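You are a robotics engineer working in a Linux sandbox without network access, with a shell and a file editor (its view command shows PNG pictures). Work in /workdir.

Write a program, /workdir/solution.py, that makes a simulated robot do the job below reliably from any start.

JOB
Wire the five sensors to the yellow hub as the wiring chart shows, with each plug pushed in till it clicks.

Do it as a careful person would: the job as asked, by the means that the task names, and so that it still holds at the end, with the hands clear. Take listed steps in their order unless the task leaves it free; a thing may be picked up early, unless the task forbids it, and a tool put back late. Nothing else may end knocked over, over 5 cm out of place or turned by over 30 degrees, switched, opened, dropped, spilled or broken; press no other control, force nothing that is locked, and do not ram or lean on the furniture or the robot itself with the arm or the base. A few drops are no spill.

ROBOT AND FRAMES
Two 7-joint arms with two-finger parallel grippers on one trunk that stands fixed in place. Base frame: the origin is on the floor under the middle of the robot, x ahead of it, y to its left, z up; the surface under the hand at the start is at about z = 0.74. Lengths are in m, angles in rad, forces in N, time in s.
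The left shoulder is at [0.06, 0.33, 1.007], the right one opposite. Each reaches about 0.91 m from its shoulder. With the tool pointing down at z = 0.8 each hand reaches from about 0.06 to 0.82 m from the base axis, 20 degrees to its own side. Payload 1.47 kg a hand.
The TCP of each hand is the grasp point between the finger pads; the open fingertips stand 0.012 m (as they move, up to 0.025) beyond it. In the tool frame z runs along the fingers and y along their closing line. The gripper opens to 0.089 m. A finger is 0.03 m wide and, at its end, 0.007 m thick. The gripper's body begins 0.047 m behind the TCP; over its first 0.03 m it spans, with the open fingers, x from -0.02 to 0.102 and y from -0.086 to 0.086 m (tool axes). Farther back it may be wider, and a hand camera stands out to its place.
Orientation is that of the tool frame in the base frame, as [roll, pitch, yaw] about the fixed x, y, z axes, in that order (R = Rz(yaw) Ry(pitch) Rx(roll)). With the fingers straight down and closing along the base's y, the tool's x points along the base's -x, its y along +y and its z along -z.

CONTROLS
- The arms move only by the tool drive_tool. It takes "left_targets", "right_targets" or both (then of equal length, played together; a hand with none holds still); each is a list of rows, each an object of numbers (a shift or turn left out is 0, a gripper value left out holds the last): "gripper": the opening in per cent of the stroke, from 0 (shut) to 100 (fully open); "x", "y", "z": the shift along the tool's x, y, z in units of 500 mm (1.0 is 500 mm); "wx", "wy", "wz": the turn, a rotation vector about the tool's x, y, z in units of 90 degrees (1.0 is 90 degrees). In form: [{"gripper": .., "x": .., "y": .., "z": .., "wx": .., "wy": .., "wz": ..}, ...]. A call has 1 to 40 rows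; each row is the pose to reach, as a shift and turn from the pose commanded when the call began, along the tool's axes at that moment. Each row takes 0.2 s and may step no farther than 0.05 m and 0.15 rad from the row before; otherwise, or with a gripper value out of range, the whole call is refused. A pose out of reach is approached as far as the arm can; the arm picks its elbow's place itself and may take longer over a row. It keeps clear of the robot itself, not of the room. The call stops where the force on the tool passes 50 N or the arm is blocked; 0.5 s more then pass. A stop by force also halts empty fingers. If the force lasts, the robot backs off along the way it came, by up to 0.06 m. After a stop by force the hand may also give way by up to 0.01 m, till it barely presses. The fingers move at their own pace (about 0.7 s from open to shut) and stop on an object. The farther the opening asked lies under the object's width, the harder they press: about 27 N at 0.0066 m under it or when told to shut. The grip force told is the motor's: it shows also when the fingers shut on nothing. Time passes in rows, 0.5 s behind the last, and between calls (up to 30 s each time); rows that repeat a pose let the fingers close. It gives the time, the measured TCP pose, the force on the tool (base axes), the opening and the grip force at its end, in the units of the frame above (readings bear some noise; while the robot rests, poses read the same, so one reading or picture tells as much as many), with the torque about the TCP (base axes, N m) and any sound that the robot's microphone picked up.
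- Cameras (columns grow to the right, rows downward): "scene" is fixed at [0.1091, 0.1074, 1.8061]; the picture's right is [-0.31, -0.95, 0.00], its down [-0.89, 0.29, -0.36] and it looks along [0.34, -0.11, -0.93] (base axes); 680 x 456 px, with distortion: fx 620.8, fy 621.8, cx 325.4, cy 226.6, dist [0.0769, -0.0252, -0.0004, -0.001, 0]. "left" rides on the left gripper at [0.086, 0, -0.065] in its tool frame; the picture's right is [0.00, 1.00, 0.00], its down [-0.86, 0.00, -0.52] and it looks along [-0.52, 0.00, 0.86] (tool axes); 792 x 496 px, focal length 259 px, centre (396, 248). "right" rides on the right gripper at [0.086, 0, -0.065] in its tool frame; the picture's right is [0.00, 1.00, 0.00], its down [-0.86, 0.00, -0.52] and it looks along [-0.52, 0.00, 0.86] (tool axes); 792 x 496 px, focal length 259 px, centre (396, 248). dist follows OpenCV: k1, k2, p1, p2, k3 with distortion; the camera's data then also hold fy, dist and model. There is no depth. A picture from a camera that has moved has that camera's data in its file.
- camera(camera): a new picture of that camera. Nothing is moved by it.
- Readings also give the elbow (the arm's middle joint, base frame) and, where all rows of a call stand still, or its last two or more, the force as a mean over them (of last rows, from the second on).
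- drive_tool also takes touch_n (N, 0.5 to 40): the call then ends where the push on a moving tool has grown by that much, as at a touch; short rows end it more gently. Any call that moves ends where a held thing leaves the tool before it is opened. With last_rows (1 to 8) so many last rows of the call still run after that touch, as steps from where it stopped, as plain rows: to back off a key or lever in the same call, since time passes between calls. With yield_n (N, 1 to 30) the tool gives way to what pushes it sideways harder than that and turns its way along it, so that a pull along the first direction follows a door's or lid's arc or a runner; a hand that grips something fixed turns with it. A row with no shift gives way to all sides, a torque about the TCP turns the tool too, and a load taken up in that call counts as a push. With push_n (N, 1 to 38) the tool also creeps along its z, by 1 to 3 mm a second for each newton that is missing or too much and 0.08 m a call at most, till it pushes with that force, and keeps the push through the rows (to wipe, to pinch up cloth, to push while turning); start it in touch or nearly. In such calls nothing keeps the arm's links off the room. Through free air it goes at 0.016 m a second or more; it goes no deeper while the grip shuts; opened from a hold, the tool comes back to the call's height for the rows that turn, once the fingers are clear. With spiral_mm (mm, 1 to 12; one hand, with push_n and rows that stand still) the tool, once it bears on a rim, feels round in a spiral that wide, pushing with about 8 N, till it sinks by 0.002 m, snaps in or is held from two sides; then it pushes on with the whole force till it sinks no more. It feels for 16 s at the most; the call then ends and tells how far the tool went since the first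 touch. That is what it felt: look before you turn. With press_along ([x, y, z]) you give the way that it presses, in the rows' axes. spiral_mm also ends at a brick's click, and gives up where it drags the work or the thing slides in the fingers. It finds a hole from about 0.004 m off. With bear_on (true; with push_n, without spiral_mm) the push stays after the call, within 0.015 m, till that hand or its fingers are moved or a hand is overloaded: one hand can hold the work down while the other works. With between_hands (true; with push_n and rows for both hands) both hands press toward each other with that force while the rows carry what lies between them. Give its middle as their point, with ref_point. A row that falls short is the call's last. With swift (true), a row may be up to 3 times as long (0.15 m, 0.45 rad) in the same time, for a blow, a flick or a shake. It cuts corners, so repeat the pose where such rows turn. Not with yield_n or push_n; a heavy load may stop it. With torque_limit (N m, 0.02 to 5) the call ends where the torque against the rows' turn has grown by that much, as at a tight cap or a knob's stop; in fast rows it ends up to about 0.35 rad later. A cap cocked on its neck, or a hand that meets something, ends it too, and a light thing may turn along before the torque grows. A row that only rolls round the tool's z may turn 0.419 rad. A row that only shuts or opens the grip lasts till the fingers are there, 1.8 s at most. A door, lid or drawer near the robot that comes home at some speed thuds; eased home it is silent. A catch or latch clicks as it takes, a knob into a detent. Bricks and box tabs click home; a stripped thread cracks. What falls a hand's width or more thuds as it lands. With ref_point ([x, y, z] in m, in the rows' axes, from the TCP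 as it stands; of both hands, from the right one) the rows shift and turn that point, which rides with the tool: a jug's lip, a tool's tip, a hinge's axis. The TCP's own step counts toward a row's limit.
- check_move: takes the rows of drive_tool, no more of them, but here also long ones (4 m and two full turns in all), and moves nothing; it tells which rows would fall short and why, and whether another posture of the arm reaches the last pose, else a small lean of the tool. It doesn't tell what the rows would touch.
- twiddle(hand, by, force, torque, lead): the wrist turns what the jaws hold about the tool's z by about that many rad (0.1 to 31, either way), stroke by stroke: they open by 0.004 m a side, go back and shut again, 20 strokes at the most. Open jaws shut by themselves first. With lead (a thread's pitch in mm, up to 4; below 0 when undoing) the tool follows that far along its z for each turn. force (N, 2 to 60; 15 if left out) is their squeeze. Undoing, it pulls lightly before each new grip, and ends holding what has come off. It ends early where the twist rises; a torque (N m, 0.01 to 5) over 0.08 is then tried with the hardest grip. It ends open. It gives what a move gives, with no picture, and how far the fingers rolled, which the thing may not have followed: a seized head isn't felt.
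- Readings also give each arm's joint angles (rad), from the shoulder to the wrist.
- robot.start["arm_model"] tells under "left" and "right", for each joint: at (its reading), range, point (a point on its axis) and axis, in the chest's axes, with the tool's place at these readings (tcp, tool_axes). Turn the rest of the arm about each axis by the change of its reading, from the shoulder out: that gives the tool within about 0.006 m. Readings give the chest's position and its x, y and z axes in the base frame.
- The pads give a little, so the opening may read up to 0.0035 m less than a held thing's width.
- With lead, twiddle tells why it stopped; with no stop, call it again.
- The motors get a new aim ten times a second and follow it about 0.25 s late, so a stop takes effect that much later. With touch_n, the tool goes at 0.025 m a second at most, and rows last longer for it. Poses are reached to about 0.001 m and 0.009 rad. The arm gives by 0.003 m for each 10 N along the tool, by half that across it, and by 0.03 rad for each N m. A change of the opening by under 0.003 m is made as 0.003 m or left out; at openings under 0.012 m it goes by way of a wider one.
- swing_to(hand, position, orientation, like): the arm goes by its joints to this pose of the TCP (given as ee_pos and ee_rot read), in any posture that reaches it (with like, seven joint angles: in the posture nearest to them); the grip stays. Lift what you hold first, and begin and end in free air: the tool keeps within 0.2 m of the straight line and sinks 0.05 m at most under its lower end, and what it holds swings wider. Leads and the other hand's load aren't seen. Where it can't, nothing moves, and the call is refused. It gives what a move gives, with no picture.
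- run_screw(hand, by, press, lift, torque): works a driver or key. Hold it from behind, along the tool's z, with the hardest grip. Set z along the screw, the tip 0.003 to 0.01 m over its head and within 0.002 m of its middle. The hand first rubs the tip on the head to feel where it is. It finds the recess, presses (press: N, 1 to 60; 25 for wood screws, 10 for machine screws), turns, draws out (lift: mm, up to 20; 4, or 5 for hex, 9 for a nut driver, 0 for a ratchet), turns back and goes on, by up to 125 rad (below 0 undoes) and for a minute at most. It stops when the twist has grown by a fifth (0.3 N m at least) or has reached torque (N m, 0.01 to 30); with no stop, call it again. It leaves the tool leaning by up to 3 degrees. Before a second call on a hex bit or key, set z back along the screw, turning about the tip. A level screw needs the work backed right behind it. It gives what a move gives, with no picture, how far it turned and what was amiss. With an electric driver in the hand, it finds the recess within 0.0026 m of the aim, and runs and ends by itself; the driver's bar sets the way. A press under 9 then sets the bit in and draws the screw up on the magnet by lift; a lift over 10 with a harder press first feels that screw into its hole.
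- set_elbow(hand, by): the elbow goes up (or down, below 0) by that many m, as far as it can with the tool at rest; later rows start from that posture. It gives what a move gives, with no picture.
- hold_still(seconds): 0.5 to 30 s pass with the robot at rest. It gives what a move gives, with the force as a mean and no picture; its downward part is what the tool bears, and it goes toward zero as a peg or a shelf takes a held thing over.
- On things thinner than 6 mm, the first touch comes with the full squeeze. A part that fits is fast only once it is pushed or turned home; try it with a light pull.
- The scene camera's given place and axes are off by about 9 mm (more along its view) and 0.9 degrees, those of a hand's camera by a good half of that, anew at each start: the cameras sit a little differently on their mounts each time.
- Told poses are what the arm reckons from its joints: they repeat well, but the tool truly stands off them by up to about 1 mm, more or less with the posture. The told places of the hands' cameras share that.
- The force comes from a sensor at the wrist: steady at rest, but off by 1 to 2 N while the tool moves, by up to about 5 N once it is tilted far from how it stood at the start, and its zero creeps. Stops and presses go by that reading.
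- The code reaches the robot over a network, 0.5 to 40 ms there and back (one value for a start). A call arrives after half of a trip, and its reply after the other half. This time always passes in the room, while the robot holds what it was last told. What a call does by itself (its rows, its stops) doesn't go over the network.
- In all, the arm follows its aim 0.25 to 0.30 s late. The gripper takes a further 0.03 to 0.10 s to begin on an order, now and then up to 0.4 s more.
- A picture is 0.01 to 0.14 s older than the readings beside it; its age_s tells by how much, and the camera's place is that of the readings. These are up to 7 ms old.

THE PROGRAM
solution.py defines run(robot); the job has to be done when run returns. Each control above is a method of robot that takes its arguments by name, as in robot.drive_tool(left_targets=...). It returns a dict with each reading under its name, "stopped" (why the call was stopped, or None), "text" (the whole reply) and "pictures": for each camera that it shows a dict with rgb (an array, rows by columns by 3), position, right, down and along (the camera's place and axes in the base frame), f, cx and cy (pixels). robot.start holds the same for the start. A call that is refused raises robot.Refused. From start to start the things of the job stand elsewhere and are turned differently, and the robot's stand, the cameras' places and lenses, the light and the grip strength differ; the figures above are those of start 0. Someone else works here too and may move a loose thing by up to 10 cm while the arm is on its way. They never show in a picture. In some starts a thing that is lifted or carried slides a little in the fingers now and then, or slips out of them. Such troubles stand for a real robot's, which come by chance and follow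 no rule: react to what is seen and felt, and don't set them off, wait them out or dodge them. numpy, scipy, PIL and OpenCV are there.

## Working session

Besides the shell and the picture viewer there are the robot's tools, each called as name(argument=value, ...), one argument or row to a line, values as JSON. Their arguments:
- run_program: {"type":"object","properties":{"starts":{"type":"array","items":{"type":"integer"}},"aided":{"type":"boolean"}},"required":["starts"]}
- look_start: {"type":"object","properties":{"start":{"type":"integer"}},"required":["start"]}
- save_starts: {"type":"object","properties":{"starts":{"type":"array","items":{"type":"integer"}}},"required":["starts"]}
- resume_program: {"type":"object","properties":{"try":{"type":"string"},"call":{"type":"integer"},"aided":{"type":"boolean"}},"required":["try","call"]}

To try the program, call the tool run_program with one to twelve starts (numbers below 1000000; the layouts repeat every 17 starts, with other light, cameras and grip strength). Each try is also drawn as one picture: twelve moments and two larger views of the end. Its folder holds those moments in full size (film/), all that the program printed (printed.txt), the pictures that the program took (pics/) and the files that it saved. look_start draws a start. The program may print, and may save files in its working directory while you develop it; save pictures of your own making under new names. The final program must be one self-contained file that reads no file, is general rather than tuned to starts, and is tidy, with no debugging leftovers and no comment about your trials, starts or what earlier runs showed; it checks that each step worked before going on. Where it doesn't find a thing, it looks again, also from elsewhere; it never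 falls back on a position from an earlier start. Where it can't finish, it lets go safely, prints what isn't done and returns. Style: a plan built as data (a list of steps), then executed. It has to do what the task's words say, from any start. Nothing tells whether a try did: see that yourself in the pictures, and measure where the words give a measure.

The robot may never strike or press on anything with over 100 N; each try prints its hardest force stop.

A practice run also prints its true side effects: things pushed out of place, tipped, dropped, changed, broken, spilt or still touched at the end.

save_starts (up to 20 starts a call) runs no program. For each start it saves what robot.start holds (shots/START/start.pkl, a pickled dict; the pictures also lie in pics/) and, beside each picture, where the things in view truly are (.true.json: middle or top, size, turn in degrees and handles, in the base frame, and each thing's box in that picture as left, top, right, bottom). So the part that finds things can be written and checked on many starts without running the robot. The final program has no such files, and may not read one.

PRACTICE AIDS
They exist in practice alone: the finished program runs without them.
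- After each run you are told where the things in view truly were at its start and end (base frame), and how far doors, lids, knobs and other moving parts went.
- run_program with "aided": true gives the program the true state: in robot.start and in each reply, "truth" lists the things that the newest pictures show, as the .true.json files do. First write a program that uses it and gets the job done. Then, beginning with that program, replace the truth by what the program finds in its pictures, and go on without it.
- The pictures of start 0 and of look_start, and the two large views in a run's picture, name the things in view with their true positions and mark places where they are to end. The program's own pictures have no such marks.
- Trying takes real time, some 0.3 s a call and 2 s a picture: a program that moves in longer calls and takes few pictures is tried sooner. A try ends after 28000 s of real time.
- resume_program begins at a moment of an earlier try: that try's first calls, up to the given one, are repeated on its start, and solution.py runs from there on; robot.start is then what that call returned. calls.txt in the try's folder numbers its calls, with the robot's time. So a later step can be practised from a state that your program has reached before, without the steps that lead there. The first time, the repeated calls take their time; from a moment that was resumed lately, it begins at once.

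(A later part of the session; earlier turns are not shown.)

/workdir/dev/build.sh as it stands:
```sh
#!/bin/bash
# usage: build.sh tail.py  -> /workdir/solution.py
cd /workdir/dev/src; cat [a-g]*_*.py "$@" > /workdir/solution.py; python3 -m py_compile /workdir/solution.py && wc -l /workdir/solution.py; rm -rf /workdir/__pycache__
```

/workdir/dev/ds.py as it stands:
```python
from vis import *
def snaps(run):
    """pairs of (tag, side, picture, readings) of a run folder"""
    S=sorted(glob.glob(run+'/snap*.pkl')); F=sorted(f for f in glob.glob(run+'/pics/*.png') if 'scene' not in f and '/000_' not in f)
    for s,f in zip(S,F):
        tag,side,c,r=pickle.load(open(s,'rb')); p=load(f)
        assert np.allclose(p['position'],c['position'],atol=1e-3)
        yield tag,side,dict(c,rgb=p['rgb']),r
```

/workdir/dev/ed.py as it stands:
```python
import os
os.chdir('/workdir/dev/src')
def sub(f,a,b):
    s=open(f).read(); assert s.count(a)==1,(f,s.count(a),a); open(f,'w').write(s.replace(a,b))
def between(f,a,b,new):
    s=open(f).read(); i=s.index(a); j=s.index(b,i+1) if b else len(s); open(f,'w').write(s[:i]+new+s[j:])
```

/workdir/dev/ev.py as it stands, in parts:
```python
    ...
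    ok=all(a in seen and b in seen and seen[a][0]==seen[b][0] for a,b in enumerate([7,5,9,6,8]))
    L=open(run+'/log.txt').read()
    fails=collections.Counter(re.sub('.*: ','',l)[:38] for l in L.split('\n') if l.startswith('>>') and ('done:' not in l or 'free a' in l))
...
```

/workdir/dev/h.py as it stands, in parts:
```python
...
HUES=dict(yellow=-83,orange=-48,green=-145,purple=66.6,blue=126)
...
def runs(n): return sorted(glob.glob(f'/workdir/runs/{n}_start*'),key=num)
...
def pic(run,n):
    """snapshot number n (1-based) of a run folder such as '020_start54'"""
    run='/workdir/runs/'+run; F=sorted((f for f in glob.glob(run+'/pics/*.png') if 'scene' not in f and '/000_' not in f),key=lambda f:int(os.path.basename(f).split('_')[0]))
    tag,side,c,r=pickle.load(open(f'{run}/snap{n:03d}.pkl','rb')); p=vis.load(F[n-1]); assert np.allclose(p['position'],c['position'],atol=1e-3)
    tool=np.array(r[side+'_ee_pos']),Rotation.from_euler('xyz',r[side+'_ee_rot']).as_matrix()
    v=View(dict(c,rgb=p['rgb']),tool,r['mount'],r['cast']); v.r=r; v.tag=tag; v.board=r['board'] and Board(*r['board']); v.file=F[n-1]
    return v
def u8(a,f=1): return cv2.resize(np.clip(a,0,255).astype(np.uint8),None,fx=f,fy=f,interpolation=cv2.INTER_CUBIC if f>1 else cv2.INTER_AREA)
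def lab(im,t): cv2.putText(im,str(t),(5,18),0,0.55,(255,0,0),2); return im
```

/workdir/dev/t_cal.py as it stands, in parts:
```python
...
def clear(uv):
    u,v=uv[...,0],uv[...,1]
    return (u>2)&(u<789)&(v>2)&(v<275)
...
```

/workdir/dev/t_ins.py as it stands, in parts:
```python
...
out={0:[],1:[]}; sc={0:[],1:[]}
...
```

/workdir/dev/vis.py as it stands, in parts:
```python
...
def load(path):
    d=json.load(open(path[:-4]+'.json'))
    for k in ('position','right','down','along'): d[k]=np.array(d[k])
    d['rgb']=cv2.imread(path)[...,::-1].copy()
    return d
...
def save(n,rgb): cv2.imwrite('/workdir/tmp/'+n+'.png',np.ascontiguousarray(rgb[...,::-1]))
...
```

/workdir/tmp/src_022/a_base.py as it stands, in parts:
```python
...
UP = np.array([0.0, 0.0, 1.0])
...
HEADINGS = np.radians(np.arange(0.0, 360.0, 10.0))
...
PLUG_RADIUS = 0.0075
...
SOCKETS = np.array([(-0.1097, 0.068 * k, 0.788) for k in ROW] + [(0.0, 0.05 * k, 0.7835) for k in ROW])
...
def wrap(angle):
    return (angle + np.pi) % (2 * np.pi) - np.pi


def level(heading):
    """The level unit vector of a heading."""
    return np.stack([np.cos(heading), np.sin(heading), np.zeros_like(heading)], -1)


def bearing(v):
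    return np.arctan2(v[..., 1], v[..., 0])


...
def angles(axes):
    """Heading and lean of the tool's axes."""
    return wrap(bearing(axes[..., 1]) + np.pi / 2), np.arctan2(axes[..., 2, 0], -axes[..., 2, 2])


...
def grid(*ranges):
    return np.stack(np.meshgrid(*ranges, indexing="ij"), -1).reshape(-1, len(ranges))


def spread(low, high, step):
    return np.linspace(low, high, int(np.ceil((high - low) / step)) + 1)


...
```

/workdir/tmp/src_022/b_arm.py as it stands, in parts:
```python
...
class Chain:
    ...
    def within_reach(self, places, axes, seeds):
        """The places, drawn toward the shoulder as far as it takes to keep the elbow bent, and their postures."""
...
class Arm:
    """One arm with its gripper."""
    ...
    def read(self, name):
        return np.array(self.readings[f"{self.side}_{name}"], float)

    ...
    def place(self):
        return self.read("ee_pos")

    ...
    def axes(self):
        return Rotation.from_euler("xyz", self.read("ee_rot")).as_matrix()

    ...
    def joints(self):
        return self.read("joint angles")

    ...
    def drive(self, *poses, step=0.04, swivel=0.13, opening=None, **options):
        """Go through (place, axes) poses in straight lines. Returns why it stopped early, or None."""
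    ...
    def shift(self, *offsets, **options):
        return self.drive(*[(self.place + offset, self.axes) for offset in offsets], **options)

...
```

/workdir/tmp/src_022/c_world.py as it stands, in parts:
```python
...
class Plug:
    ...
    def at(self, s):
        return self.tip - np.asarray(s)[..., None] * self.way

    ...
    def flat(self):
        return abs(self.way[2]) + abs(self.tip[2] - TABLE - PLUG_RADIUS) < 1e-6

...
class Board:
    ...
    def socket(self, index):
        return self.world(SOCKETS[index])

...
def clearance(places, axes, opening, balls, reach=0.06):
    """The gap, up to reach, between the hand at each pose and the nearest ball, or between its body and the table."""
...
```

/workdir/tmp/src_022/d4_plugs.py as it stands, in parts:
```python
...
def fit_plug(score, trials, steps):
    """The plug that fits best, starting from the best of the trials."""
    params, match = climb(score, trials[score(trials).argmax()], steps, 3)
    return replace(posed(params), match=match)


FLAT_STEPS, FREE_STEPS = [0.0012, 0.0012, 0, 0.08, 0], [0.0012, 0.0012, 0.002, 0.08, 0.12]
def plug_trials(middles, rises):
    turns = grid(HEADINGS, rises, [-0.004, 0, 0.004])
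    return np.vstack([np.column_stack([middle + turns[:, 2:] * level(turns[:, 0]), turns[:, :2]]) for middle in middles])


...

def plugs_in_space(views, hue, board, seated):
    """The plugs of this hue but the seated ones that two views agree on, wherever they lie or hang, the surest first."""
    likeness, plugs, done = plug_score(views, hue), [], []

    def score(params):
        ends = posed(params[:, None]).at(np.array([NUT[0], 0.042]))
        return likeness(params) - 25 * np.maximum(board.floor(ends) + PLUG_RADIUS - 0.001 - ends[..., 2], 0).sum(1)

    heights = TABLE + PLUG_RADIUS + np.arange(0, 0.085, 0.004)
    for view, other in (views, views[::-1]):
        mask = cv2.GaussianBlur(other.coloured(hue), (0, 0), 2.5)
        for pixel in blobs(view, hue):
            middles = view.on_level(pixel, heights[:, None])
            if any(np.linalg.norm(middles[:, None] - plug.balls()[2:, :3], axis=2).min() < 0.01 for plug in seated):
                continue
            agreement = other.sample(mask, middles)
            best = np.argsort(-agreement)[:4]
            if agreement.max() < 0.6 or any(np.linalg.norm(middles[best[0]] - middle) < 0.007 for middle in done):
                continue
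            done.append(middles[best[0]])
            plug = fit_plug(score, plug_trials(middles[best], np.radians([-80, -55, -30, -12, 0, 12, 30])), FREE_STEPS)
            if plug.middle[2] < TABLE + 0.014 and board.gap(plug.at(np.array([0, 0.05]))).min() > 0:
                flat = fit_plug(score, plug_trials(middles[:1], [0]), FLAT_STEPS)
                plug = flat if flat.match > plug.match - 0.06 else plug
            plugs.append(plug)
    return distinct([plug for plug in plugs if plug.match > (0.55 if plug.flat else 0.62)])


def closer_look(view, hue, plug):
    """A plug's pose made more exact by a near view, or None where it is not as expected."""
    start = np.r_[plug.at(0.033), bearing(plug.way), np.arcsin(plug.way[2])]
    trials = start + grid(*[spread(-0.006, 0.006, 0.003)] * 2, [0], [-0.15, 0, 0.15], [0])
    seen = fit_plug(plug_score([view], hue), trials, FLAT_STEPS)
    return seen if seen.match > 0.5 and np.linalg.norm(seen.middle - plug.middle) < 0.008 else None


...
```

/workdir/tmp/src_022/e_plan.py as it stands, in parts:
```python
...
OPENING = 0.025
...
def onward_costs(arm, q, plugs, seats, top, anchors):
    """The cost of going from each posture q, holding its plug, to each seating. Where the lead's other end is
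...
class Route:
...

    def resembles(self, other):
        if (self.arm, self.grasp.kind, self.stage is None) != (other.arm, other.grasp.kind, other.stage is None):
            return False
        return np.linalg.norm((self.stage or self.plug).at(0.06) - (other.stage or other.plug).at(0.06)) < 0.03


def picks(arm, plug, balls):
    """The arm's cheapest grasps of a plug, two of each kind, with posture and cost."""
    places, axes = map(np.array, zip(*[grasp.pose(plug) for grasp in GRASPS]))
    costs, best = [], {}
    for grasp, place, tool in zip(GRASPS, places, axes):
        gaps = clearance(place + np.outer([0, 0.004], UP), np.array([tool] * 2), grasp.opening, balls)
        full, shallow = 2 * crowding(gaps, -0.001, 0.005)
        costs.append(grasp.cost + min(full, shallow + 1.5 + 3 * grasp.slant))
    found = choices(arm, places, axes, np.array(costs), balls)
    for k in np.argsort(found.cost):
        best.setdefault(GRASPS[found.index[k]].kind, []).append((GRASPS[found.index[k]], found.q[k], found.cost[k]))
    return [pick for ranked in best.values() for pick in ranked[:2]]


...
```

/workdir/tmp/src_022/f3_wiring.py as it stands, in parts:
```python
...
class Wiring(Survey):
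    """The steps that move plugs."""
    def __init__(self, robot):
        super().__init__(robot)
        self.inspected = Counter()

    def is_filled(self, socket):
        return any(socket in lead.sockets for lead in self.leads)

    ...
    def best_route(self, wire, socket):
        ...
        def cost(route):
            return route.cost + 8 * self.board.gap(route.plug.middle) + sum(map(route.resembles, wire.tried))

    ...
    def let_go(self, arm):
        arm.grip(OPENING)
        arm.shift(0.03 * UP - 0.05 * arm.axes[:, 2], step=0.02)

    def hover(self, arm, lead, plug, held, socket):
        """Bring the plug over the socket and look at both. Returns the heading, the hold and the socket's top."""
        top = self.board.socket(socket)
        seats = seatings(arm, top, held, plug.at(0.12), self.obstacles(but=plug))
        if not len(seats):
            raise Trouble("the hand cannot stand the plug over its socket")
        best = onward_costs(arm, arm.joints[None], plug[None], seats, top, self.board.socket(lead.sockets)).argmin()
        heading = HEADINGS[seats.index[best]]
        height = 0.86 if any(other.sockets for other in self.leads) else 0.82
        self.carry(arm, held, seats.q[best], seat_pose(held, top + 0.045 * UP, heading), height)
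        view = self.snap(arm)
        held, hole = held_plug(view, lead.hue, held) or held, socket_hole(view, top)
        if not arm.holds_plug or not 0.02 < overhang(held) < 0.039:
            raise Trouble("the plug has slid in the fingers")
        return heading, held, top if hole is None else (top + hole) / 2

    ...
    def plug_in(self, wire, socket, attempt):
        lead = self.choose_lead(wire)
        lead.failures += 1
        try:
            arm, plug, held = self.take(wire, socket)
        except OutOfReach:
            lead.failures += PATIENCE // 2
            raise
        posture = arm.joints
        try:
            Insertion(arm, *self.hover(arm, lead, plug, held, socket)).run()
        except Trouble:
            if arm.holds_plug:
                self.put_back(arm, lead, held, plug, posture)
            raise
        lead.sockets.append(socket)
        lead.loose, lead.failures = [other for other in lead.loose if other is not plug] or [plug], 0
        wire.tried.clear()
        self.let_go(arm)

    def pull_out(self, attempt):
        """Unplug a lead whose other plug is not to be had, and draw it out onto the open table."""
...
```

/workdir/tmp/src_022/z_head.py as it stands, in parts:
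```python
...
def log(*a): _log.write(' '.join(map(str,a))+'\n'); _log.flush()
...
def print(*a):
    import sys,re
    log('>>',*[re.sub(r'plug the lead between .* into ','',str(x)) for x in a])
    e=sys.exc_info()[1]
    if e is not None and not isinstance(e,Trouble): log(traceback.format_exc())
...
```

```bash
cd /workdir/runs; awk '$2>349 && $2<362' 022_start51/calls.txt; echo; awk '$2>566 && $2<580' 022_start57/calls.txt; cat /workdir/dev/src/z_e2.py; cat /workdir/dev/vis.py
```

```text
247 349.1 s drive_tool
248 349.9 s drive_tool
249 350.6 s drive_tool
250 351.4 s drive_tool
251 352.1 s drive_tool
252 352.9 s drive_tool
253 354.2 s drive_tool
254 355.6 s drive_tool
255 357.0 s drive_tool
256 359.7 s swing_to
257 360.4 s drive_tool
258 360.4 s camera
259 361.8 s drive_tool
260 361.8 s camera

397 566.5 s drive_tool
398 567.2 s drive_tool
399 567.9 s drive_tool
400 568.7 s drive_tool
401 569.4 s drive_tool
402 570.2 s drive_tool
403 571.5 s drive_tool
404 573.0 s drive_tool
405 575.0 s drive_tool
406 577.2 s swing_to
407 578.1 s drive_tool
408 578.1 s camera
def run(robot):
  try:
    c=Wiring(robot); execute(survey_plan(c)); 
    for name,arm in (('green',c.arms[0]),('purple',c.arms[1])):
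      G=[l for l in c.leads if cname(l.hue)==name][0]
      for slant,rot in ((0,0.6),(0.35,-0.6),(0,0.9)):
        c.find(G); plug=max(G.loose,key=lambda p:c.board.gap(p.middle)); pl,ax=grasp_pose(plug,slant); _,q,st=arm.chain.postures(pl[None],ax[None])
        way=level(np.pi+arm.sign*rot); stage=Plug(np.array([0.42,plug.middle[1],TABLE+PLUG_RADIUS])+0.028*way,way)
        pl,ax=grasp_pose(stage,SLANT); _,q2,st2=arm.chain.postures(pl[None],ax[None])
        if not len(q) or not len(q2): log('skip'); continue
        q2=q2[st2.argmin()]; q=q[np.abs(q[:,6]-q2[6]).argmin()]
        log('TRY',name,slant,rot,q,q2)
        try:
            held=c.pick_up(G,Route(0,arm,plug,q,slant)); c.lay_down(arm,held,plug,stage,q2,slant); 
            VERB[0]=np.r_[stage.at(0.0235)-0.0235*UP],bearing(way),held
            held=c.settle(arm,plug,slant); VERB[0]=None
            c.carry(arm,held,q2,seat_pose(held,plug.tip+0.06*UP,bearing(way)),0.8); v=c.snap(arm); h2=held_plug(v,G.hue,held); t=tnear(arm.place)
            B=np.column_stack([way,level(bearing(way)+np.pi/2),UP])
            log('  UPRIGHT',ts(t),'off',np.round((t['centre']-(arm.place+arm.axes@held.at(0.0235)))@B*1e3,1),'slide',h2 and (held.tip-h2.tip)@held.way*1e3)
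            c.put_back(arm,held,plug)
        except Trouble as e: log('TROUBLE',e); VERB[0]=None
        c.let_go(arm)
  except Exception: log(traceback.format_exc())
import numpy as np, cv2, json, pickle, glob
def load(path):
    d=json.load(open(path[:-4]+'.json'))
    for k in ('position','right','down','along'): d[k]=np.array(d[k])
    d['rgb']=cv2.imread(path)[...,::-1].copy()
    return d
def proj(c,P):
    q=np.asarray(P,float)-c['position']
    z=q@c['along']
    return np.stack([c['cx']+c['f']*(q@c['right'])/z,c['cy']+c['f']*(q@c['down'])/z],-1)
def ray(c,uv):
    uv=np.asarray(uv,float)
    return c['along']+((uv[...,0]-c['cx'])/c['f'])[...,None]*c['right']+((uv[...,1]-c['cy'])/c['f'])[...,None]*c['down']
def onz(c,uv,z):
    d=ray(c,uv); return c['position']+d*((z-c['position'][2])/d[...,2])[...,None]
def tri(obs):
    A=np.zeros((3,3));b=np.zeros(3)
    for c,uv in obs:
        d=ray(c,uv);d/=np.linalg.norm(d);M=np.eye(3)-np.outer(d,d);A+=M;b+=M@c['position']
    P=np.linalg.solve(A,b)
    return P,[np.round(proj(c,P)-uv,1) for c,uv in obs]
def plane(c,o,ex,ey,w,h,s):
    u,v=np.meshgrid((np.arange(int(w/s))+.5)*s-w/2,(np.arange(int(h/s))+.5)*s-h/2)
    P=np.array(o)+u[...,None]*np.array(ex)+v[...,None]*np.array(ey)
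    uv=proj(c,P).astype(np.float32)
    return cv2.remap(c['rgb'],uv[...,0],uv[...,1],cv2.INTER_CUBIC)
def save(n,rgb): cv2.imwrite('/workdir/tmp/'+n+'.png',np.ascontiguousarray(rgb[...,::-1]))
def grid(ims,n):
    ims=list(ims); h=max(i.shape[0] for i in ims); w=max(i.shape[1] for i in ims)
    ims=[np.pad(i,((0,h-i.shape[0]),(0,w-i.shape[1]),(0,0))) for i in ims]
    while len(ims)%n: ims.append(np.zeros_like(ims[0]))
    return np.vstack([np.hstack(ims[k:k+n]) for k in range(0,len(ims),n)])
```

```bash
cd /workdir; cat > solution.py <<'E'
import numpy as np
from scipy.spatial.transform import Rotation
def run(robot):
    r=robot.start
    robot.camera(camera='scene'); robot.camera(camera='left'); robot.camera(camera='right')
    for k in range(5):
        R=Rotation.from_euler('xyz',r['left_ee_rot']).as_matrix()
        v=R.T@np.array([0,0,0.025])/0.5
        r=robot.drive_tool(left_targets=[dict(x=v[0],y=v[1],z=v[2])])
        print(np.round(r['left_ee_pos'],3),r['left_force'],r['left_wrist_torque'],r['stopped'],r.get('heard'))
        robot.camera(camera='scene'); robot.camera(camera='left')
E
```

```text
(no output)
```

resume_program(
  try="022_start51",
  call=254,
  aided=true,
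)

```text
start 51: the program ran to its end; ended at 360 s after 18 calls; force stops 0; side effects: sw purple lead is still touched; picture: runs/023_start51/film.png
truly, at the start (base frame, m): yellow lead middle [0.615, 0.423, 0.743]; yellow plug middle [0.479, 0.429, 0.747], turned -83.0 degrees; yellow plug middle [0.485, 0.383, 0.747], turned -83.0 degrees; orange lead middle [0.499, 0.304, 0.743]; orange plug middle [0.362, 0.31, 0.747], turned -83.0 degrees; orange plug middle [0.368, 0.265, 0.747], turned -83.0 degrees; green lead middle [0.53, 0.172, 0.743]; green plug middle [0.397, 0.203, 0.747], turned -94.0 degrees; green plug middle [0.394, 0.158, 0.747], turned -94.0 degrees; purple lead middle [0.57, -0.336, 0.743]; purple plug middle [0.444, -0.285, 0.747], turned -103.0 degrees; purple plug middle [0.434, -0.329, 0.747], turned -103.0 degrees; blue lead middle [0.569, -0.47, 0.743]; blue plug middle [0.451, -0.401, 0.747], turned -111.0 degrees; blue plug middle [0.435, -0.444, 0.747], turned -111.0 degrees; wiring chart middle [0.757, -0.09, 0.873], turned -92.0 degrees
truly, at the end (base frame, m): yellow lead middle [0.615, 0.423, 0.743]; yellow plug middle [0.479, 0.429, 0.747], turned -83.0 degrees; yellow plug middle [0.485, 0.383, 0.747], turned -83.0 degrees; orange lead middle [0.434, 0.015, 0.816]; orange plug middle [0.544, -0.049, 0.796], turned 14.0 degrees; orange plug middle [0.434, 0.086, 0.8], turned 19.0 degrees; green lead middle [0.452, -0.014, 0.822]; green plug middle [0.544, 0.0, 0.796], turned -10.0 degrees; green plug middle [0.434, -0.119, 0.8], turned 49.0 degrees; purple lead middle [0.48, -0.154, 0.963]; purple plug middle [0.434, -0.051, 0.8], turned 35.0 degrees; blue lead middle [0.569, -0.47, 0.743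]; blue plug middle [0.451, -0.401, 0.747], turned -111.0 degrees; blue plug middle [0.435, -0.444, 0.747], turned -111.0 degrees; wiring chart middle [0.757, -0.09, 0.873], turned -92.0 degrees
[ 0.527 -0.087  0.904] [0.7, 0.2, -0.1] [0.0, 0.1, 0.0] None None
[ 0.527 -0.087  0.929] [0.8, 0.3, -0.1] [0.04, 0.1, 0.02] None None
[ 0.527 -0.084  0.95 ] [1.9, 3.0, -6.7] [0.68, -0.07, 0.04] None None
[ 0.527 -0.078  0.965] [3.2, 6.1, -17.8] [1.83, -0.37, 0.12] None None
[ 0.525 -0.083  1.004] [0.1, 0.9, -1.0] [0.03, -0.01, -0.08] None pop
```

```bash
cd /workdir/dev; ./build.sh; ls /workdir/runs/023_start51/pics | grep png; python3 - <<'E'
from h import *
F=sorted(glob.glob('/workdir/runs/023_start51/pics/*.png'),key=lambda f:int(os.path.basename(f).split('_')[0]))
S=[f for f in F if 'scene' in f]; L=[f for f in F if 'left' in f]
ims=[lab(u8(vis.load(f)['rgb'][150:400,200:500],1.7),os.path.basename(f)) for f in (S[-6],S[-3],S[-2])]+[lab(u8(vis.load(f)['rgb'],0.64),os.path.basename(f)) for f in (L[-6],L[-3],L[-2])]
vis.save('a',vis.grid(ims,3))
E
```

```text
1717 /workdir/solution.py
292_scene.png
293_left.png
294_right.png
296_scene.png
297_left.png
299_scene.png
300_left.png
302_scene.png
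303_left.png
305_scene.png
306_left.png
308_scene.png
309_left.png
```

View /workdir/tmp/a.png

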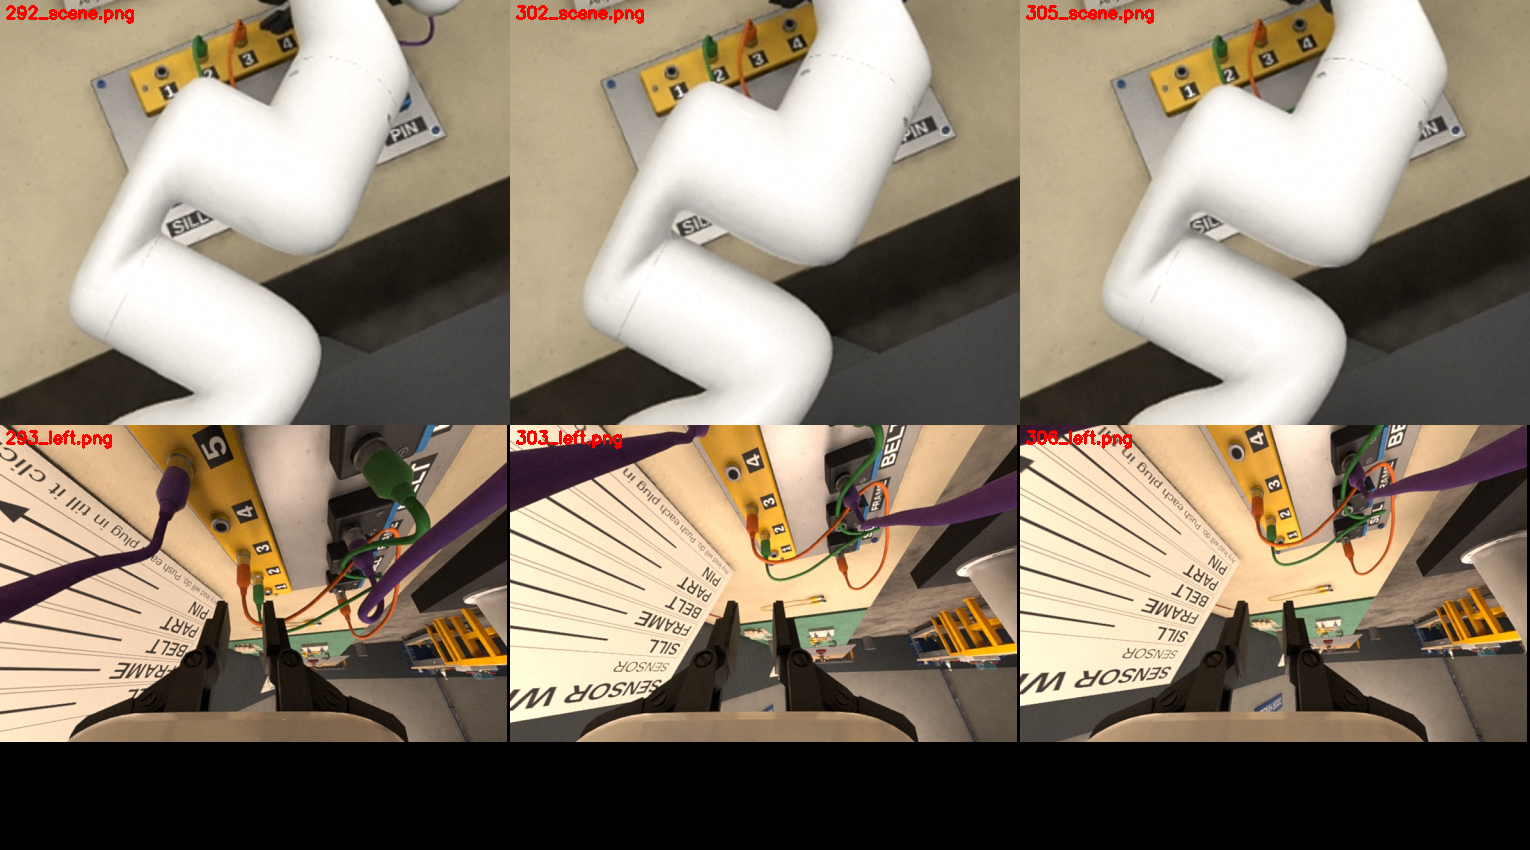

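```bash
cd /workdir/dev; python3 - <<'E'
from ed import *
sub('f3_wiring.py','''    def hover(self, arm, lead, plug, held, socket):''','''    def back_out(self, arm):
        """Lift the empty hand off the board; where a cable has caught on its camera, draw it out from under."""
        back = -0.045 * level(angles(arm.axes)[0]) - 0.02 * UP
        for _ in range(4):
            top = arm.chain.within_reach(np.array([[*arm.place[:2], 1.0]]), arm.axes[None], arm.joints)[0][0]
            if not arm.drive((top, arm.axes), step=0.01, touch_n=5):
                return
            arm.shift(-0.02 * UP, back, step=0.01, touch_n=8)

    def hover(self, arm, lead, plug, held, socket):''')
sub('f3_wiring.py','''        wire.tried.clear()
        self.let_go(arm)
''','''        wire.tried.clear()
        self.let_go(arm)
        self.back_out(arm)
''')
E
cat > src/z_r1.py <<'E'
_call=Arm.call
def call(a,control,**k):
    r=_call(a,control,**k); print(np.round(a.place,3),a.read('force'),a.read('wrist_torque'),(r.get('stopped') or '')[:60],r.get('heard')); return r
Arm.call=call
def run(robot):
    print([k for k in robot.start if 'left' not in k and 'right' not in k])
    if not robot.start.get('pictures') or 'left' not in robot.start['pictures'] or 'right' not in robot.start['pictures']:
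        robot.start['pictures']={s:robot.camera(camera=s)['pictures'][s] for s in ('left','right')}
    c=Wiring(robot); c.back_out(c.arms[0]); robot.camera(camera='left'); c.arms[0].shift(0.05*UP)
E
./build.sh z_r1.py
```

```text
1736 /workdir/solution.py
```

resume_program(
  try="022_start51",
  call=254,
  aided=true,
)

```text
start 51: the program ran to its end; ended at 380 s after 12 calls; force stops 0; side effects: none; picture: runs/024_start51/film.png
truly, at the start (base frame, m): yellow lead middle [0.615, 0.423, 0.743]; yellow plug middle [0.479, 0.429, 0.747], turned -83.0 degrees; yellow plug middle [0.485, 0.383, 0.747], turned -83.0 degrees; orange lead middle [0.499, 0.304, 0.743]; orange plug middle [0.362, 0.31, 0.747], turned -83.0 degrees; orange plug middle [0.368, 0.265, 0.747], turned -83.0 degrees; green lead middle [0.53, 0.172, 0.743]; green plug middle [0.397, 0.203, 0.747], turned -94.0 degrees; green plug middle [0.394, 0.158, 0.747], turned -94.0 degrees; purple lead middle [0.57, -0.336, 0.743]; purple plug middle [0.444, -0.285, 0.747], turned -103.0 degrees; purple plug middle [0.434, -0.329, 0.747], turned -103.0 degrees; blue lead middle [0.569, -0.47, 0.743]; blue plug middle [0.451, -0.401, 0.747], turned -111.0 degrees; blue plug middle [0.435, -0.444, 0.747], turned -111.0 degrees; wiring chart middle [0.757, -0.09, 0.873], turned -92.0 degrees
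truly, at the end (base frame, m): yellow lead middle [0.615, 0.423, 0.743]; yellow plug middle [0.479, 0.429, 0.747], turned -83.0 degrees; yellow plug middle [0.485, 0.383, 0.747], turned -83.0 degrees; orange lead middle [0.434, 0.015, 0.816]; orange plug middle [0.544, -0.049, 0.796], turned 14.0 degrees; orange plug middle [0.434, 0.086, 0.8], turned 19.0 degrees; green lead middle [0.452, -0.014, 0.822]; green plug middle [0.434, -0.119, 0.8], turned 49.0 degrees; purple lead middle [0.464, -0.152, 0.866]; purple plug middle [0.544, -0.149, 0.797], turned 148.0 degrees; purple plug middle [0.434, -0.05, 0.8], turned 35.0 degrees; blue lead middle [0.569, -0.47, 0.743]; blue plug middle [0.451, -0.401, 0.747], turned -111.0 degrees; blue plug middle [0.435, -0.444, 0.747], turned -111.0 degrees; wiring chart middle [0.757, -0.09, 0.873], turned -92.0 degrees
['stopped', 'text', 'clock', 'chest position', 'chest axes', 'truth', 'pictures', 'arm_model']
[ 0.517 -0.076  0.949] [ 1.   1.1 -1.9] [0.13 0.04 0.  ] stopped in row 9 (left hand): the force on the tool changed  None
[ 0.532 -0.036  0.929] [ 0.6 -0.2  0.2] [0.   0.1  0.01]  None
[ 0.531 -0.035  0.969] [ 0.7  0.5 -2.4] [0.26 0.01 0.01] stopped in row 6 (left hand): the force on the tool changed  None
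[0.547 0.007 0.949] [0.7 0.  0.2] [-0.01  0.1   0.02]  None
[0.547 0.006 0.977] [ 0.8 -0.1 -2.2] [0.25 0.04 0.02] stopped in row 5 (left hand): the force on the tool changed  None
[0.562 0.048 0.956] [0.6 0.  0. ] [-0.01  0.09  0.01]  None
[0.562 0.048 0.974] [ 0.7 -1.1 -2.4] [0.36 0.04 0.03] stopped in row 4 (left hand): the force on the tool changed  None
[0.578 0.09  0.954] [0.7 0.  0.3] [-0.02  0.11  0.01]  None
[0.578 0.09  1.003] [ 0.8 -0.1  0. ] [0.   0.11 0.03]  None
```

```bash
cd /workdir/dev; python3 - <<'E'
from ed import *
between('f3_wiring.py','    def back_out(self, arm):','    def hover(self','''    def back_out(self, arm):
        """Lift the empty hand off the board; where a cable has caught on its camera, draw it out from under."""
        axes = arm.axes
        for _ in range(4):
            top = arm.chain.within_reach(np.array([[*arm.place[:2], 1.0]]), axes[None], arm.joints)[0][0]
            if not arm.drive((top, axes), step=0.01, touch_n=5):
                return
            places = arm.place - 0.025 * UP - np.outer(spread(0, 0.1, 0.02), level(angles(axes)[0]))
            gaps = clearance(places, np.array([axes] * len(places)), OPENING, self.chart)
            arm.drive(*[(place, axes) for place in places[np.minimum.accumulate(gaps) > 0.02]], step=0.01, touch_n=8)

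''')
E
grep -n "def back_out" -A16 src/f3_wiring.py; ./build.sh z_r1.py
```

```text
240:    def back_out(self, arm):
241-        """Lift the empty hand off the board; where a cable has caught on its camera, draw it out from under."""
242-        axes = arm.axes
243-        for _ in range(4):
244-            top = arm.chain.within_reach(np.array([[*arm.place[:2], 1.0]]), axes[None], arm.joints)[0][0]
245-            if not arm.drive((top, axes), step=0.01, touch_n=5):
246-                return
247-            places = arm.place - 0.025 * UP - np.outer(spread(0, 0.1, 0.02), level(angles(axes)[0]))
248-            gaps = clearance(places, np.array([axes] * len(places)), OPENING, self.chart)
249-            arm.drive(*[(place, axes) for place in places[np.minimum.accumulate(gaps) > 0.02]], step=0.01, touch_n=8)
250-
251-    def hover(self, arm, lead, plug, held, socket):
252-        """Bring the plug over the socket and look at both. Returns the heading, the hold and the socket's top."""
253-        top = self.board.socket(socket)
254-        seats = seatings(arm, top, held, plug.at(0.12), self.obstacles(but=plug))
255-        if not len(seats):
256-            raise Trouble("the hand cannot stand the plug over its socket")
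1738 /workdir/solution.py
```

resume_program(
  try="022_start57",
  call=404,
  aided=true,
)

```text
start 57: the program ran to its end; ended at 588 s after 7 calls; force stops 0; side effects: none; picture: runs/025_start57/film.png
truly, at the start (base frame, m): yellow lead middle [0.68, 0.479, 0.743]; yellow plug middle [0.545, 0.5, 0.747], turned -89.0 degrees; yellow plug middle [0.546, 0.454, 0.747], turned -89.0 degrees; orange lead middle [0.674, 0.394, 0.743]; orange plug middle [0.538, 0.377, 0.747], turned -73.0 degrees; orange plug middle [0.552, 0.333, 0.747], turned -73.0 degrees; green lead middle [0.637, 0.285, 0.743]; green plug middle [0.502, 0.269, 0.747], turned -74.0 degrees; green plug middle [0.514, 0.226, 0.747], turned -74.0 degrees; purple lead middle [0.725, -0.231, 0.743]; purple plug middle [0.589, -0.245, 0.747], turned -74.0 degrees; purple plug middle [0.602, -0.289, 0.747], turned -74.0 degrees; blue lead middle [0.616, -0.305, 0.743]; blue plug middle [0.479, -0.321, 0.747], turned -52.0 degrees; blue plug middle [0.508, -0.357, 0.747], turned -52.0 degrees
truly, at the end (base frame, m): yellow lead middle [0.68, 0.479, 0.743]; yellow plug middle [0.545, 0.5, 0.747], turned -89.0 degrees; yellow plug middle [0.546, 0.454, 0.747], turned -89.0 degrees; orange lead middle [0.603, 0.246, 0.781]; orange plug middle [0.461, 0.351, 0.747], turned -114.0 degrees; orange plug middle [0.584, 0.136, 0.8], turned 25.0 degrees; green lead middle [0.681, -0.049, 0.873]; green plug middle [0.584, -0.068, 0.8], turned 87.0 degrees; green plug middle [0.694, 0.05, 0.796], turned -61.0 degrees; purple lead middle [0.607, -0.082, 0.917]; purple plug middle [0.693, -0.1, 0.796], turned -162.0 degrees; purple plug middle [0.584, -0.001, 0.8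], turned 64.0 degrees; blue lead middle [0.619, -0.316, 0.743]; blue plug middle [0.481, -0.323, 0.748], turned -60.0 degrees; blue plug middle [0.507, -0.357, 0.748], turned -53.0 degrees; wiring chart middle [0.915, 0.039, 0.873], turned -88.0 degrees
['stopped', 'text', 'clock', 'chest position', 'chest axes', 'truth', 'pictures', 'arm_model']
[ 0.65  -0.024  0.956] [ 1.6  1.1 -3. ] [ 0.26 -0.13  0.08] stopped in row 9 (left hand): the force on the tool changed  None
[0.714 0.051 0.931] [0.2 0.5 0.2] [-0.06  0.05  0.02]  None
[0.703 0.055 1.   ] [0.9 0.3 0.1] [-0.03  0.14  0.07]  None
[0.701 0.056 1.049] [0.3 0.1 0.3] [-0.01  0.07  0.03]  None
```

```bash
cd /workdir/dev; ./build.sh; ls /workdir/runs/025_start57 /workdir/runs/025_start57/film; tail -12 /workdir/runs/025_start57/calls.txt; awk '$2>530 && $2<553' /workdir/runs/025_start57/calls.txt | head -20;  awk '$2>530 && $2<553' /workdir/runs/022_start57/calls.txt | head -20
```

```text
1729 /workdir/solution.py
/workdir/runs/025_start57:
calls.txt
film
film.png
pics
printed.txt
solution.py

/workdir/runs/025_start57/film:
00_0s.png
01_26s.png
02_60s.png
03_87s.png
04_120s.png
05_153s.png
06_192s.png
07_242s.png
08_308s.png
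09_403s.png
10_497s.png
11_588s.png
400 568.8 s drive_tool
401 569.5 s drive_tool
402 570.3 s drive_tool
403 571.4 s drive_tool
404 572.8 s drive_tool
405 572.8 s camera
406 572.8 s camera
407 576.9 s drive_tool
408 582.4 s drive_tool
409 585.8 s drive_tool
410 585.8 s camera
411 587.5 s drive_tool
372 530.7 s drive_tool
373 530.8 s camera
374 532.1 s drive_tool
375 533.7 s drive_tool
376 534.6 s drive_tool
377 536.0 s drive_tool
378 536.9 s drive_tool
379 536.9 s camera
380 545.5 s drive_tool
381 550.6 s drive_tool
382 550.7 s camera
383 552.0 s drive_tool
371 530.8 s swing_to
372 532.0 s drive_tool
373 532.0 s camera
374 533.4 s drive_tool
375 535.7 s drive_tool
376 536.6 s drive_tool
377 538.6 s drive_tool
378 539.5 s drive_tool
379 539.5 s camera
380 548.1 s drive_tool
381 552.4 s drive_tool
382 552.4 s camera
```

View /workdir/runs/025_start57/film.png

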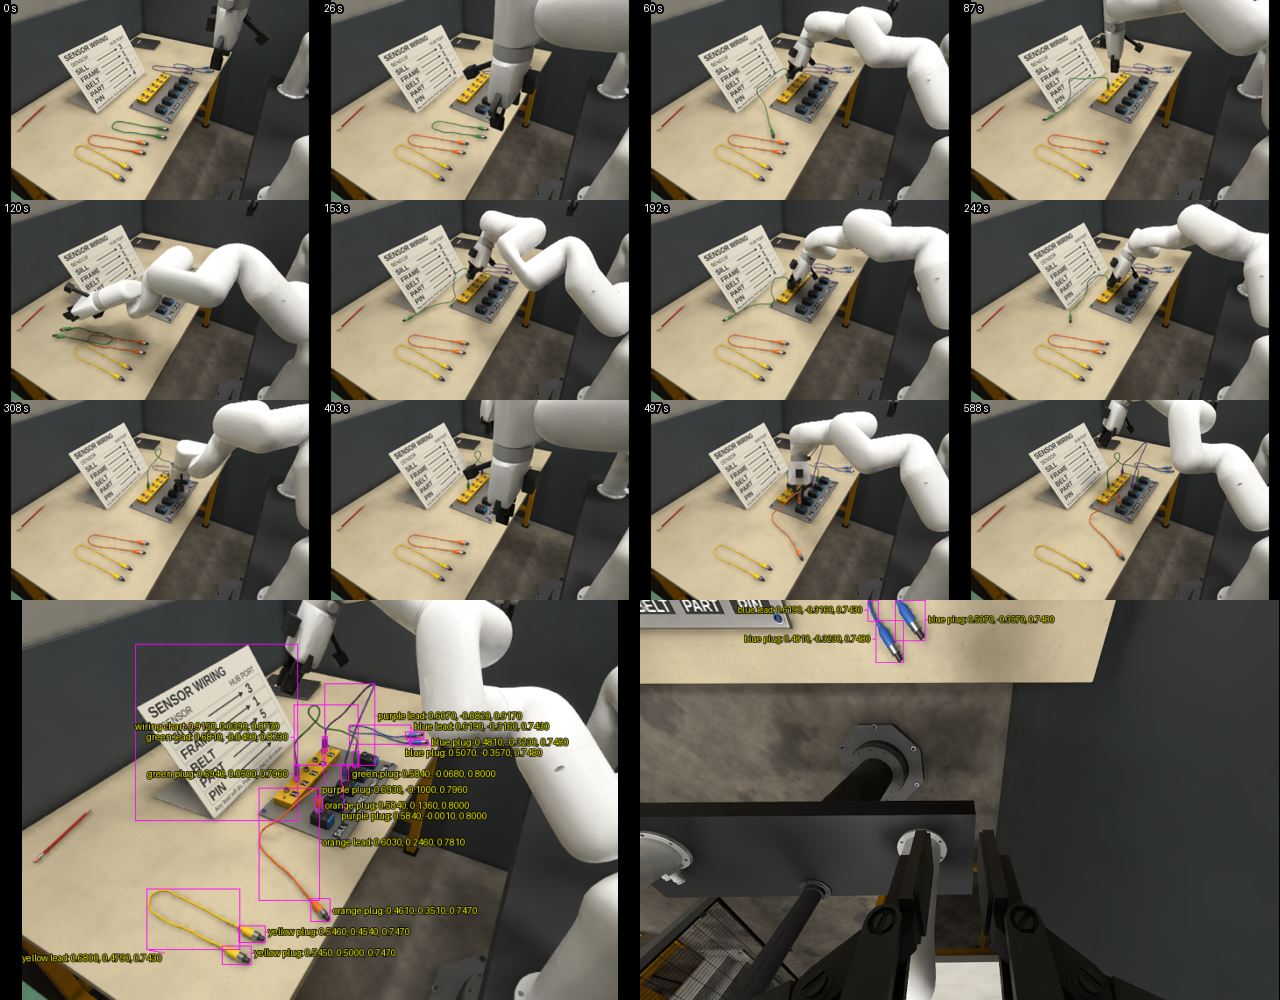

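```bash
cd /workdir/dev; python3 - <<'E'
from ed import *
sub('d4_plugs.py','''                plug = flat if flat.match > plug.match - 0.06 else plug
''','''                plug = flat if flat.match > plug.match - 0.06 else plug
                if 0.4 < plug.match < 0.75:  # two plugs that touch make a single patch
                    ring = middles[0] + PLUG_RADIUS * level(HEADINGS[::6])
                    plugs += [fit_plug(score, plug_trials([middle], [0]), FLAT_STEPS) for middle in ring]
''')
between('e_plan.py','    def resembles(self, other):','def picks(','''    def likeness(self, other):
        """Counts 2 for taking the same part of an unmoved plug, and 1 for ending in the same place the same way."""
        same_pick = self.grasp.part == other.grasp.part and np.linalg.norm(self.plug.tip - other.plug.tip) < 0.006
        same_way = (self.arm, self.grasp.kind, self.stage is None) == (other.arm, other.grasp.kind, other.stage is None)
        apart = np.linalg.norm((self.stage or self.plug).at(0.06) - (other.stage or other.plug).at(0.06))
        return 2 * same_pick + (same_way and apart < 0.03)


''')
sub('f3_wiring.py','sum(map(route.resembles, wire.tried))','sum(map(route.likeness, wire.tried))')
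sub('f3_wiring.py','''        self.inspected = Counter()

''','''        self.inspected = Counter()
        self.headings_used = [[] for _ in SOCKETS]

''')
sub('f3_wiring.py','''        best = onward_costs(arm, arm.joints[None], plug[None], seats, top, self.board.socket(lead.sockets)).argmin()
        heading = HEADINGS[seats.index[best]]
''','''        costs = onward_costs(arm, arm.joints[None], plug[None], seats, top, self.board.socket(lead.sockets))[0]
        for used in self.headings_used[socket]:
            costs += np.exp(-(wrap(HEADINGS[seats.index] - used) / 0.6) ** 2)
        best = costs.argmin()
        heading = HEADINGS[seats.index[best]]
        self.headings_used[socket].append(heading)
''')
sub('f3_wiring.py','''        """Bring the plug over the socket and look at both. Returns the heading, the hold and the socket's top."""''','''        """Bring the plug over the socket, if possible from another side than before, and look at both.
        Returns the heading, the hold and the socket's top."""''')
E
python3 - <<'E'
from h import *
import time
for a in (86,89,92):
    V=[pic('022_start61',a),pic('022_start61',a+1)]; t=time.process_time()
    P=plugs_in_space(V,np.radians(-83),V[0].board,[])
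    print(V[0].tag,round(time.process_time()-t,2),[(p.at(0.0235).round(3).tolist(),round(np.degrees(bearing(p.way))%360),round(p.match,2)) for p in P],[t['centre'] for t in V[0].r['truth'] if t['name']=='yellow plug'])
v=pic('022_start61',88); print([ (s and (s.at(0.0235),np.degrees(bearing(s.way))%360,s.match)) for s in (closer_look(v,np.radians(-83),p) for p in P)])
E
ls /workdir/dev/*.py
```

```text
look<look_twice 2.56 [([0.508, 0.19, 0.747], 200, np.float64(0.74)), ([0.512, 0.174, 0.747], 201, np.float64(0.74))] [[0.508, 0.19, 0.747], [0.512, 0.175, 0.747]]
look<look_twice 2.27 [([0.508, 0.19, 0.747], 201, np.float64(0.74)), ([0.512, 0.175, 0.747], 201, np.float64(0.73))] [[0.508, 0.19, 0.747], [0.512, 0.175, 0.747]]
look<look_twice 2.42 [([0.508, 0.19, 0.747], 201, np.float64(0.75)), ([0.512, 0.174, 0.747], 200, np.float64(0.74))] [[0.508, 0.19, 0.747], [0.512, 0.175, 0.747]]
[(array([0.507, 0.19 , 0.747]), np.float64(200.83267527790682), np.float64(0.7096524679763101)), (array([0.511, 0.175, 0.747]), np.float64(201.14591559026164), np.float64(0.7897576572357348))]
/workdir/dev/ds.py
/workdir/dev/ed.py
/workdir/dev/ev.py
/workdir/dev/h.py
/workdir/dev/kin.py
/workdir/dev/lib0.py
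/workdir/dev/old_f_steps.py
/workdir/dev/t_c14.py
/workdir/dev/t_cal.py
/workdir/dev/t_col.py
/workdir/dev/t_dry.py
/workdir/dev/t_edge.py
/workdir/dev/t_fing.py
/workdir/dev/t_fp.py
/workdir/dev/t_held.py
/workdir/dev/t_hov.py
/workdir/dev/t_hub.py
/workdir/dev/t_ins.py
/workdir/dev/t_lay.py
/workdir/dev/t_model.py
/workdir/dev/t_p.py
/workdir/dev/t_q.py
/workdir/dev/t_r3.py
/workdir/dev/t_reach.py
/workdir/dev/t_seat.py
/workdir/dev/t_sock.py
/workdir/dev/t_v1.py
/workdir/dev/t_v2.py
/workdir/dev/t_v3.py
/workdir/dev/t_v4.py
/workdir/dev/t_v5.py
/workdir/dev/t_x.py
/workdir/dev/vis.py
/workdir/dev/z_exp.py
/workdir/dev/z_ins.py
/workdir/dev/z_pos.py
```

```bash
cd /workdir/dev; nproc; cat > t_twin.py <<'E'
from h import *
import multiprocessing as mp, re
src=open('/workdir/tmp/src_022/d4_plugs.py').read()
old_src=src[src.index('def plugs_in_space'):src.index('def closer_look')].replace('plugs_in_space','old_pis'); exec(old_src)
def work(a):
    run,n=a; V=[pic(run,n-1),pic(run,n)]; b=V[0].board; out=[]
    T=[t for v in V for t in v.r['truth'] if t['name'].endswith('plug')]
    for name,h in HUES.items():
        C=np.array([t['centre'] for t in T if t['name'].startswith(name)]).reshape(-1,3)
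        if not len(C): continue
        seated=[b.seated(s) for s in range(10) if np.linalg.norm(C-b.seated(s).at(0.0235),axis=1).min()<0.005]
        if len(seated)>1: continue
        res=[]
        for f in (old_pis,plugs_in_space):
            P=f(V,np.radians(h),b,seated)[:2-len(seated)]
            d=[np.linalg.norm(C-p.at(0.0235),axis=1).min() for p in P]
            res.append((sum(x<0.005 for x in d),sum(x>=0.005 for x in d),[round(p.match,2) for p in P]))
        out.append((run,n,name,res))
    return out
jobs=[]
for r in runs('022'):
    for m in re.finditer(r'pic (\d+) .*look_twice<rescan',open(r+'/log.txt').read()): jobs.append((os.path.basename(r),int(m[1])))
with mp.Pool(os.cpu_count()) as p: R=sum(p.map(work,jobs),[])
print(len(jobs),'old good/bad',sum(r[3][0][0] for r in R),sum(r[3][0][1] for r in R),'new',sum(r[3][1][0] for r in R),sum(r[3][1][1] for r in R))
for r in R:
    if r[3][1][1]>r[3][0][1]: print(r[:3],[(int(a),int(b),[float(x) for x in c]) for a,b,c in r[3]])
E
OMP_NUM_THREADS=1 timeout 570 python3 t_twin.py
```

```text
2
218 old good/bad 557 31 new 580 19
```

```bash
cd /workdir/dev; grep -h -B6 "slid out\|not lie flat" /workdir/runs/022_start*/log.txt | grep "nose\|>>\|settle\|closed" | cut -c1-110; echo; grep -h "nose" /workdir/runs/022_start*/log.txt | awk '{print $2,$3,$4}' | sed 's/s=//' | python3 -c "
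import sys,numpy as np
A=np.array([[float(x) for x in l.split()] for l in sys.stdin if 'None' not in l])
print(len(A)); bad=(A[:,0]<=-2)|(A[:,0]>=0.8); print(A[bad]); print(np.percentile(A[~bad],[0,5,50,95,100],axis=0))"
```

```text
  closed w=0.0148 gf=2.5  z 0.7475 ('pu', 90) [0.  0.5 0.5]
  pic 23 t=167 wall=369 settle<g right [ 0.521 -0.399  0.767] [140.  60.] q [-0.3  1.2 -0.1  1.   0.4  2.  -2.
  pic 24 t=173 wall=380 settle<g right [ 0.526 -0.403  0.771] [140.  60.] q [-0.3  1.2 -0.1  0.9  0.4  2.  -2.
  pic 25 t=178 wall=393 settle<g right [ 0.531 -0.407  0.773] [140.  60.] q [-0.3  1.2 -0.1  0.9  0.4  2.1 -2.
>> port 5: the plug does not lie flat in the fingers
  closed w=0.0151 gf=1.0  z 0.7475 ('or', 89) [-1.   0.4  0.5]
>> sensor 1 from the left: the plug slid out of the fingers
  closed w=0.0144 gf=25.3  z 0.7475 ('gr', 88) [-0.6 -0.2  0.5]
  pic 18 t=110 wall=217 settle<g left [0.557 0.15  0.77 ] [-140.   60.] q [-0.1  1.1  0.2  1.1  0.5  1.7 -2.5]
>> sensor 4 from the left: the plug slid out of the fingers
  closed w=0.0148 gf=1.5  z 0.7475 ('ye', 90) [-0.9 -0.3 -0.5]
  pic 61 t=540 wall=1181 settle<g left [0.624 0.268 0.766] [100.  60.] q [ 0.7  1.2 -0.5  1.2 -0.4  1.5  2.2]
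>> port 1: the plug slid out of the fingers
  closed w=0.0148 gf=1.1  z 0.7475 ('ye', 89) [-0.4  0.2  0.5]
  pic 65 t=572 wall=1241 settle<g left [0.581 0.259 0.766] [120.  60.] q [ 0.6  1.3 -0.4  0.9 -0.2  1.8  2.4]
  pic 66 t=578 wall=1250 settle<g left [0.581 0.259 0.765] [120.  60.] q [ 0.6  1.3 -0.4  0.9 -0.2  1.8  2.4]
>> port 1: the plug slid out of the fingers
  closed w=0.0148 gf=1.6  z 0.7475 ('ye', 90) [-1.3  0.2  0.5]
  pic 70 t=612 wall=1307 settle<g left [0.594 0.289 0.766] [120.  60.] q [ 0.6  1.3 -0.5  0.9 -0.2  1.8  2.4]
>> port 1: the plug slid out of the fingers
  closed w=0.0148 gf=2.9  z 0.7475 ('bl', 90) [-1.5  0.1 -0.5]
  pic 89 t=810 wall=1765 settle<g right [ 0.705 -0.427  0.767] [-80.  60.] q [ 0.8  1.3 -1.   1.5 -0.1  0.8  1
  pic 90 t=816 wall=1781 settle<g right [ 0.704 -0.419  0.769] [-80.  60.] q [ 0.8  1.3 -1.   1.5 -0.1  0.8  1
  pic 91 t=821 wall=1792 settle<g right [ 0.704 -0.419  0.77 ] [-80.  60.] q [ 0.8  1.3 -1.   1.5 -0.1  0.8  1
>> port 4: the plug does not lie flat in the fingers
  closed w=0.0149 gf=2.4  z 0.7475 ('gr', 90) [-0.3 -0.4 -0.5]
  pic 18 t=115 wall=221 settle<g left [0.498 0.251 0.766] [140.  60.] q [ 0.6  1.1 -0.3  1.2 -0.1  1.9  2.7]
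>> sensor 4 from the left: the plug slid out of the fingers
  closed w=0.0149 gf=24.9  z 0.7475 ('gr', 90) [ 0.1  0.2 -0.5]
  pic 22 t=150 wall=289 settle<g left [0.535 0.248 0.766] [120.  60.] q [ 0.7  1.1 -0.4  1.2 -0.3  1.7  2.5]
>> sensor 4 from the left: the plug slid out of the fingers
  closed w=0.0148 gf=1.3  z 0.7475 ('gr', 90) [-1.1 -0.  -0.5]
>> port 2: the plug slid out of the fingers

138
[[  3.4  27.4 102. ]
 [  1.2  25.   97. ]]
[[-1.4000e+00  2.2300e+01  8.9000e+01]
 [-1.1250e+00  2.4575e+01  9.0000e+01]
 [-5.0000e-01  2.7100e+01  9.0000e+01]
 [ 2.5000e-02  2.8600e+01  9.0000e+01]
 [ 5.0000e-01  3.1900e+01  9.3000e+01]]
```

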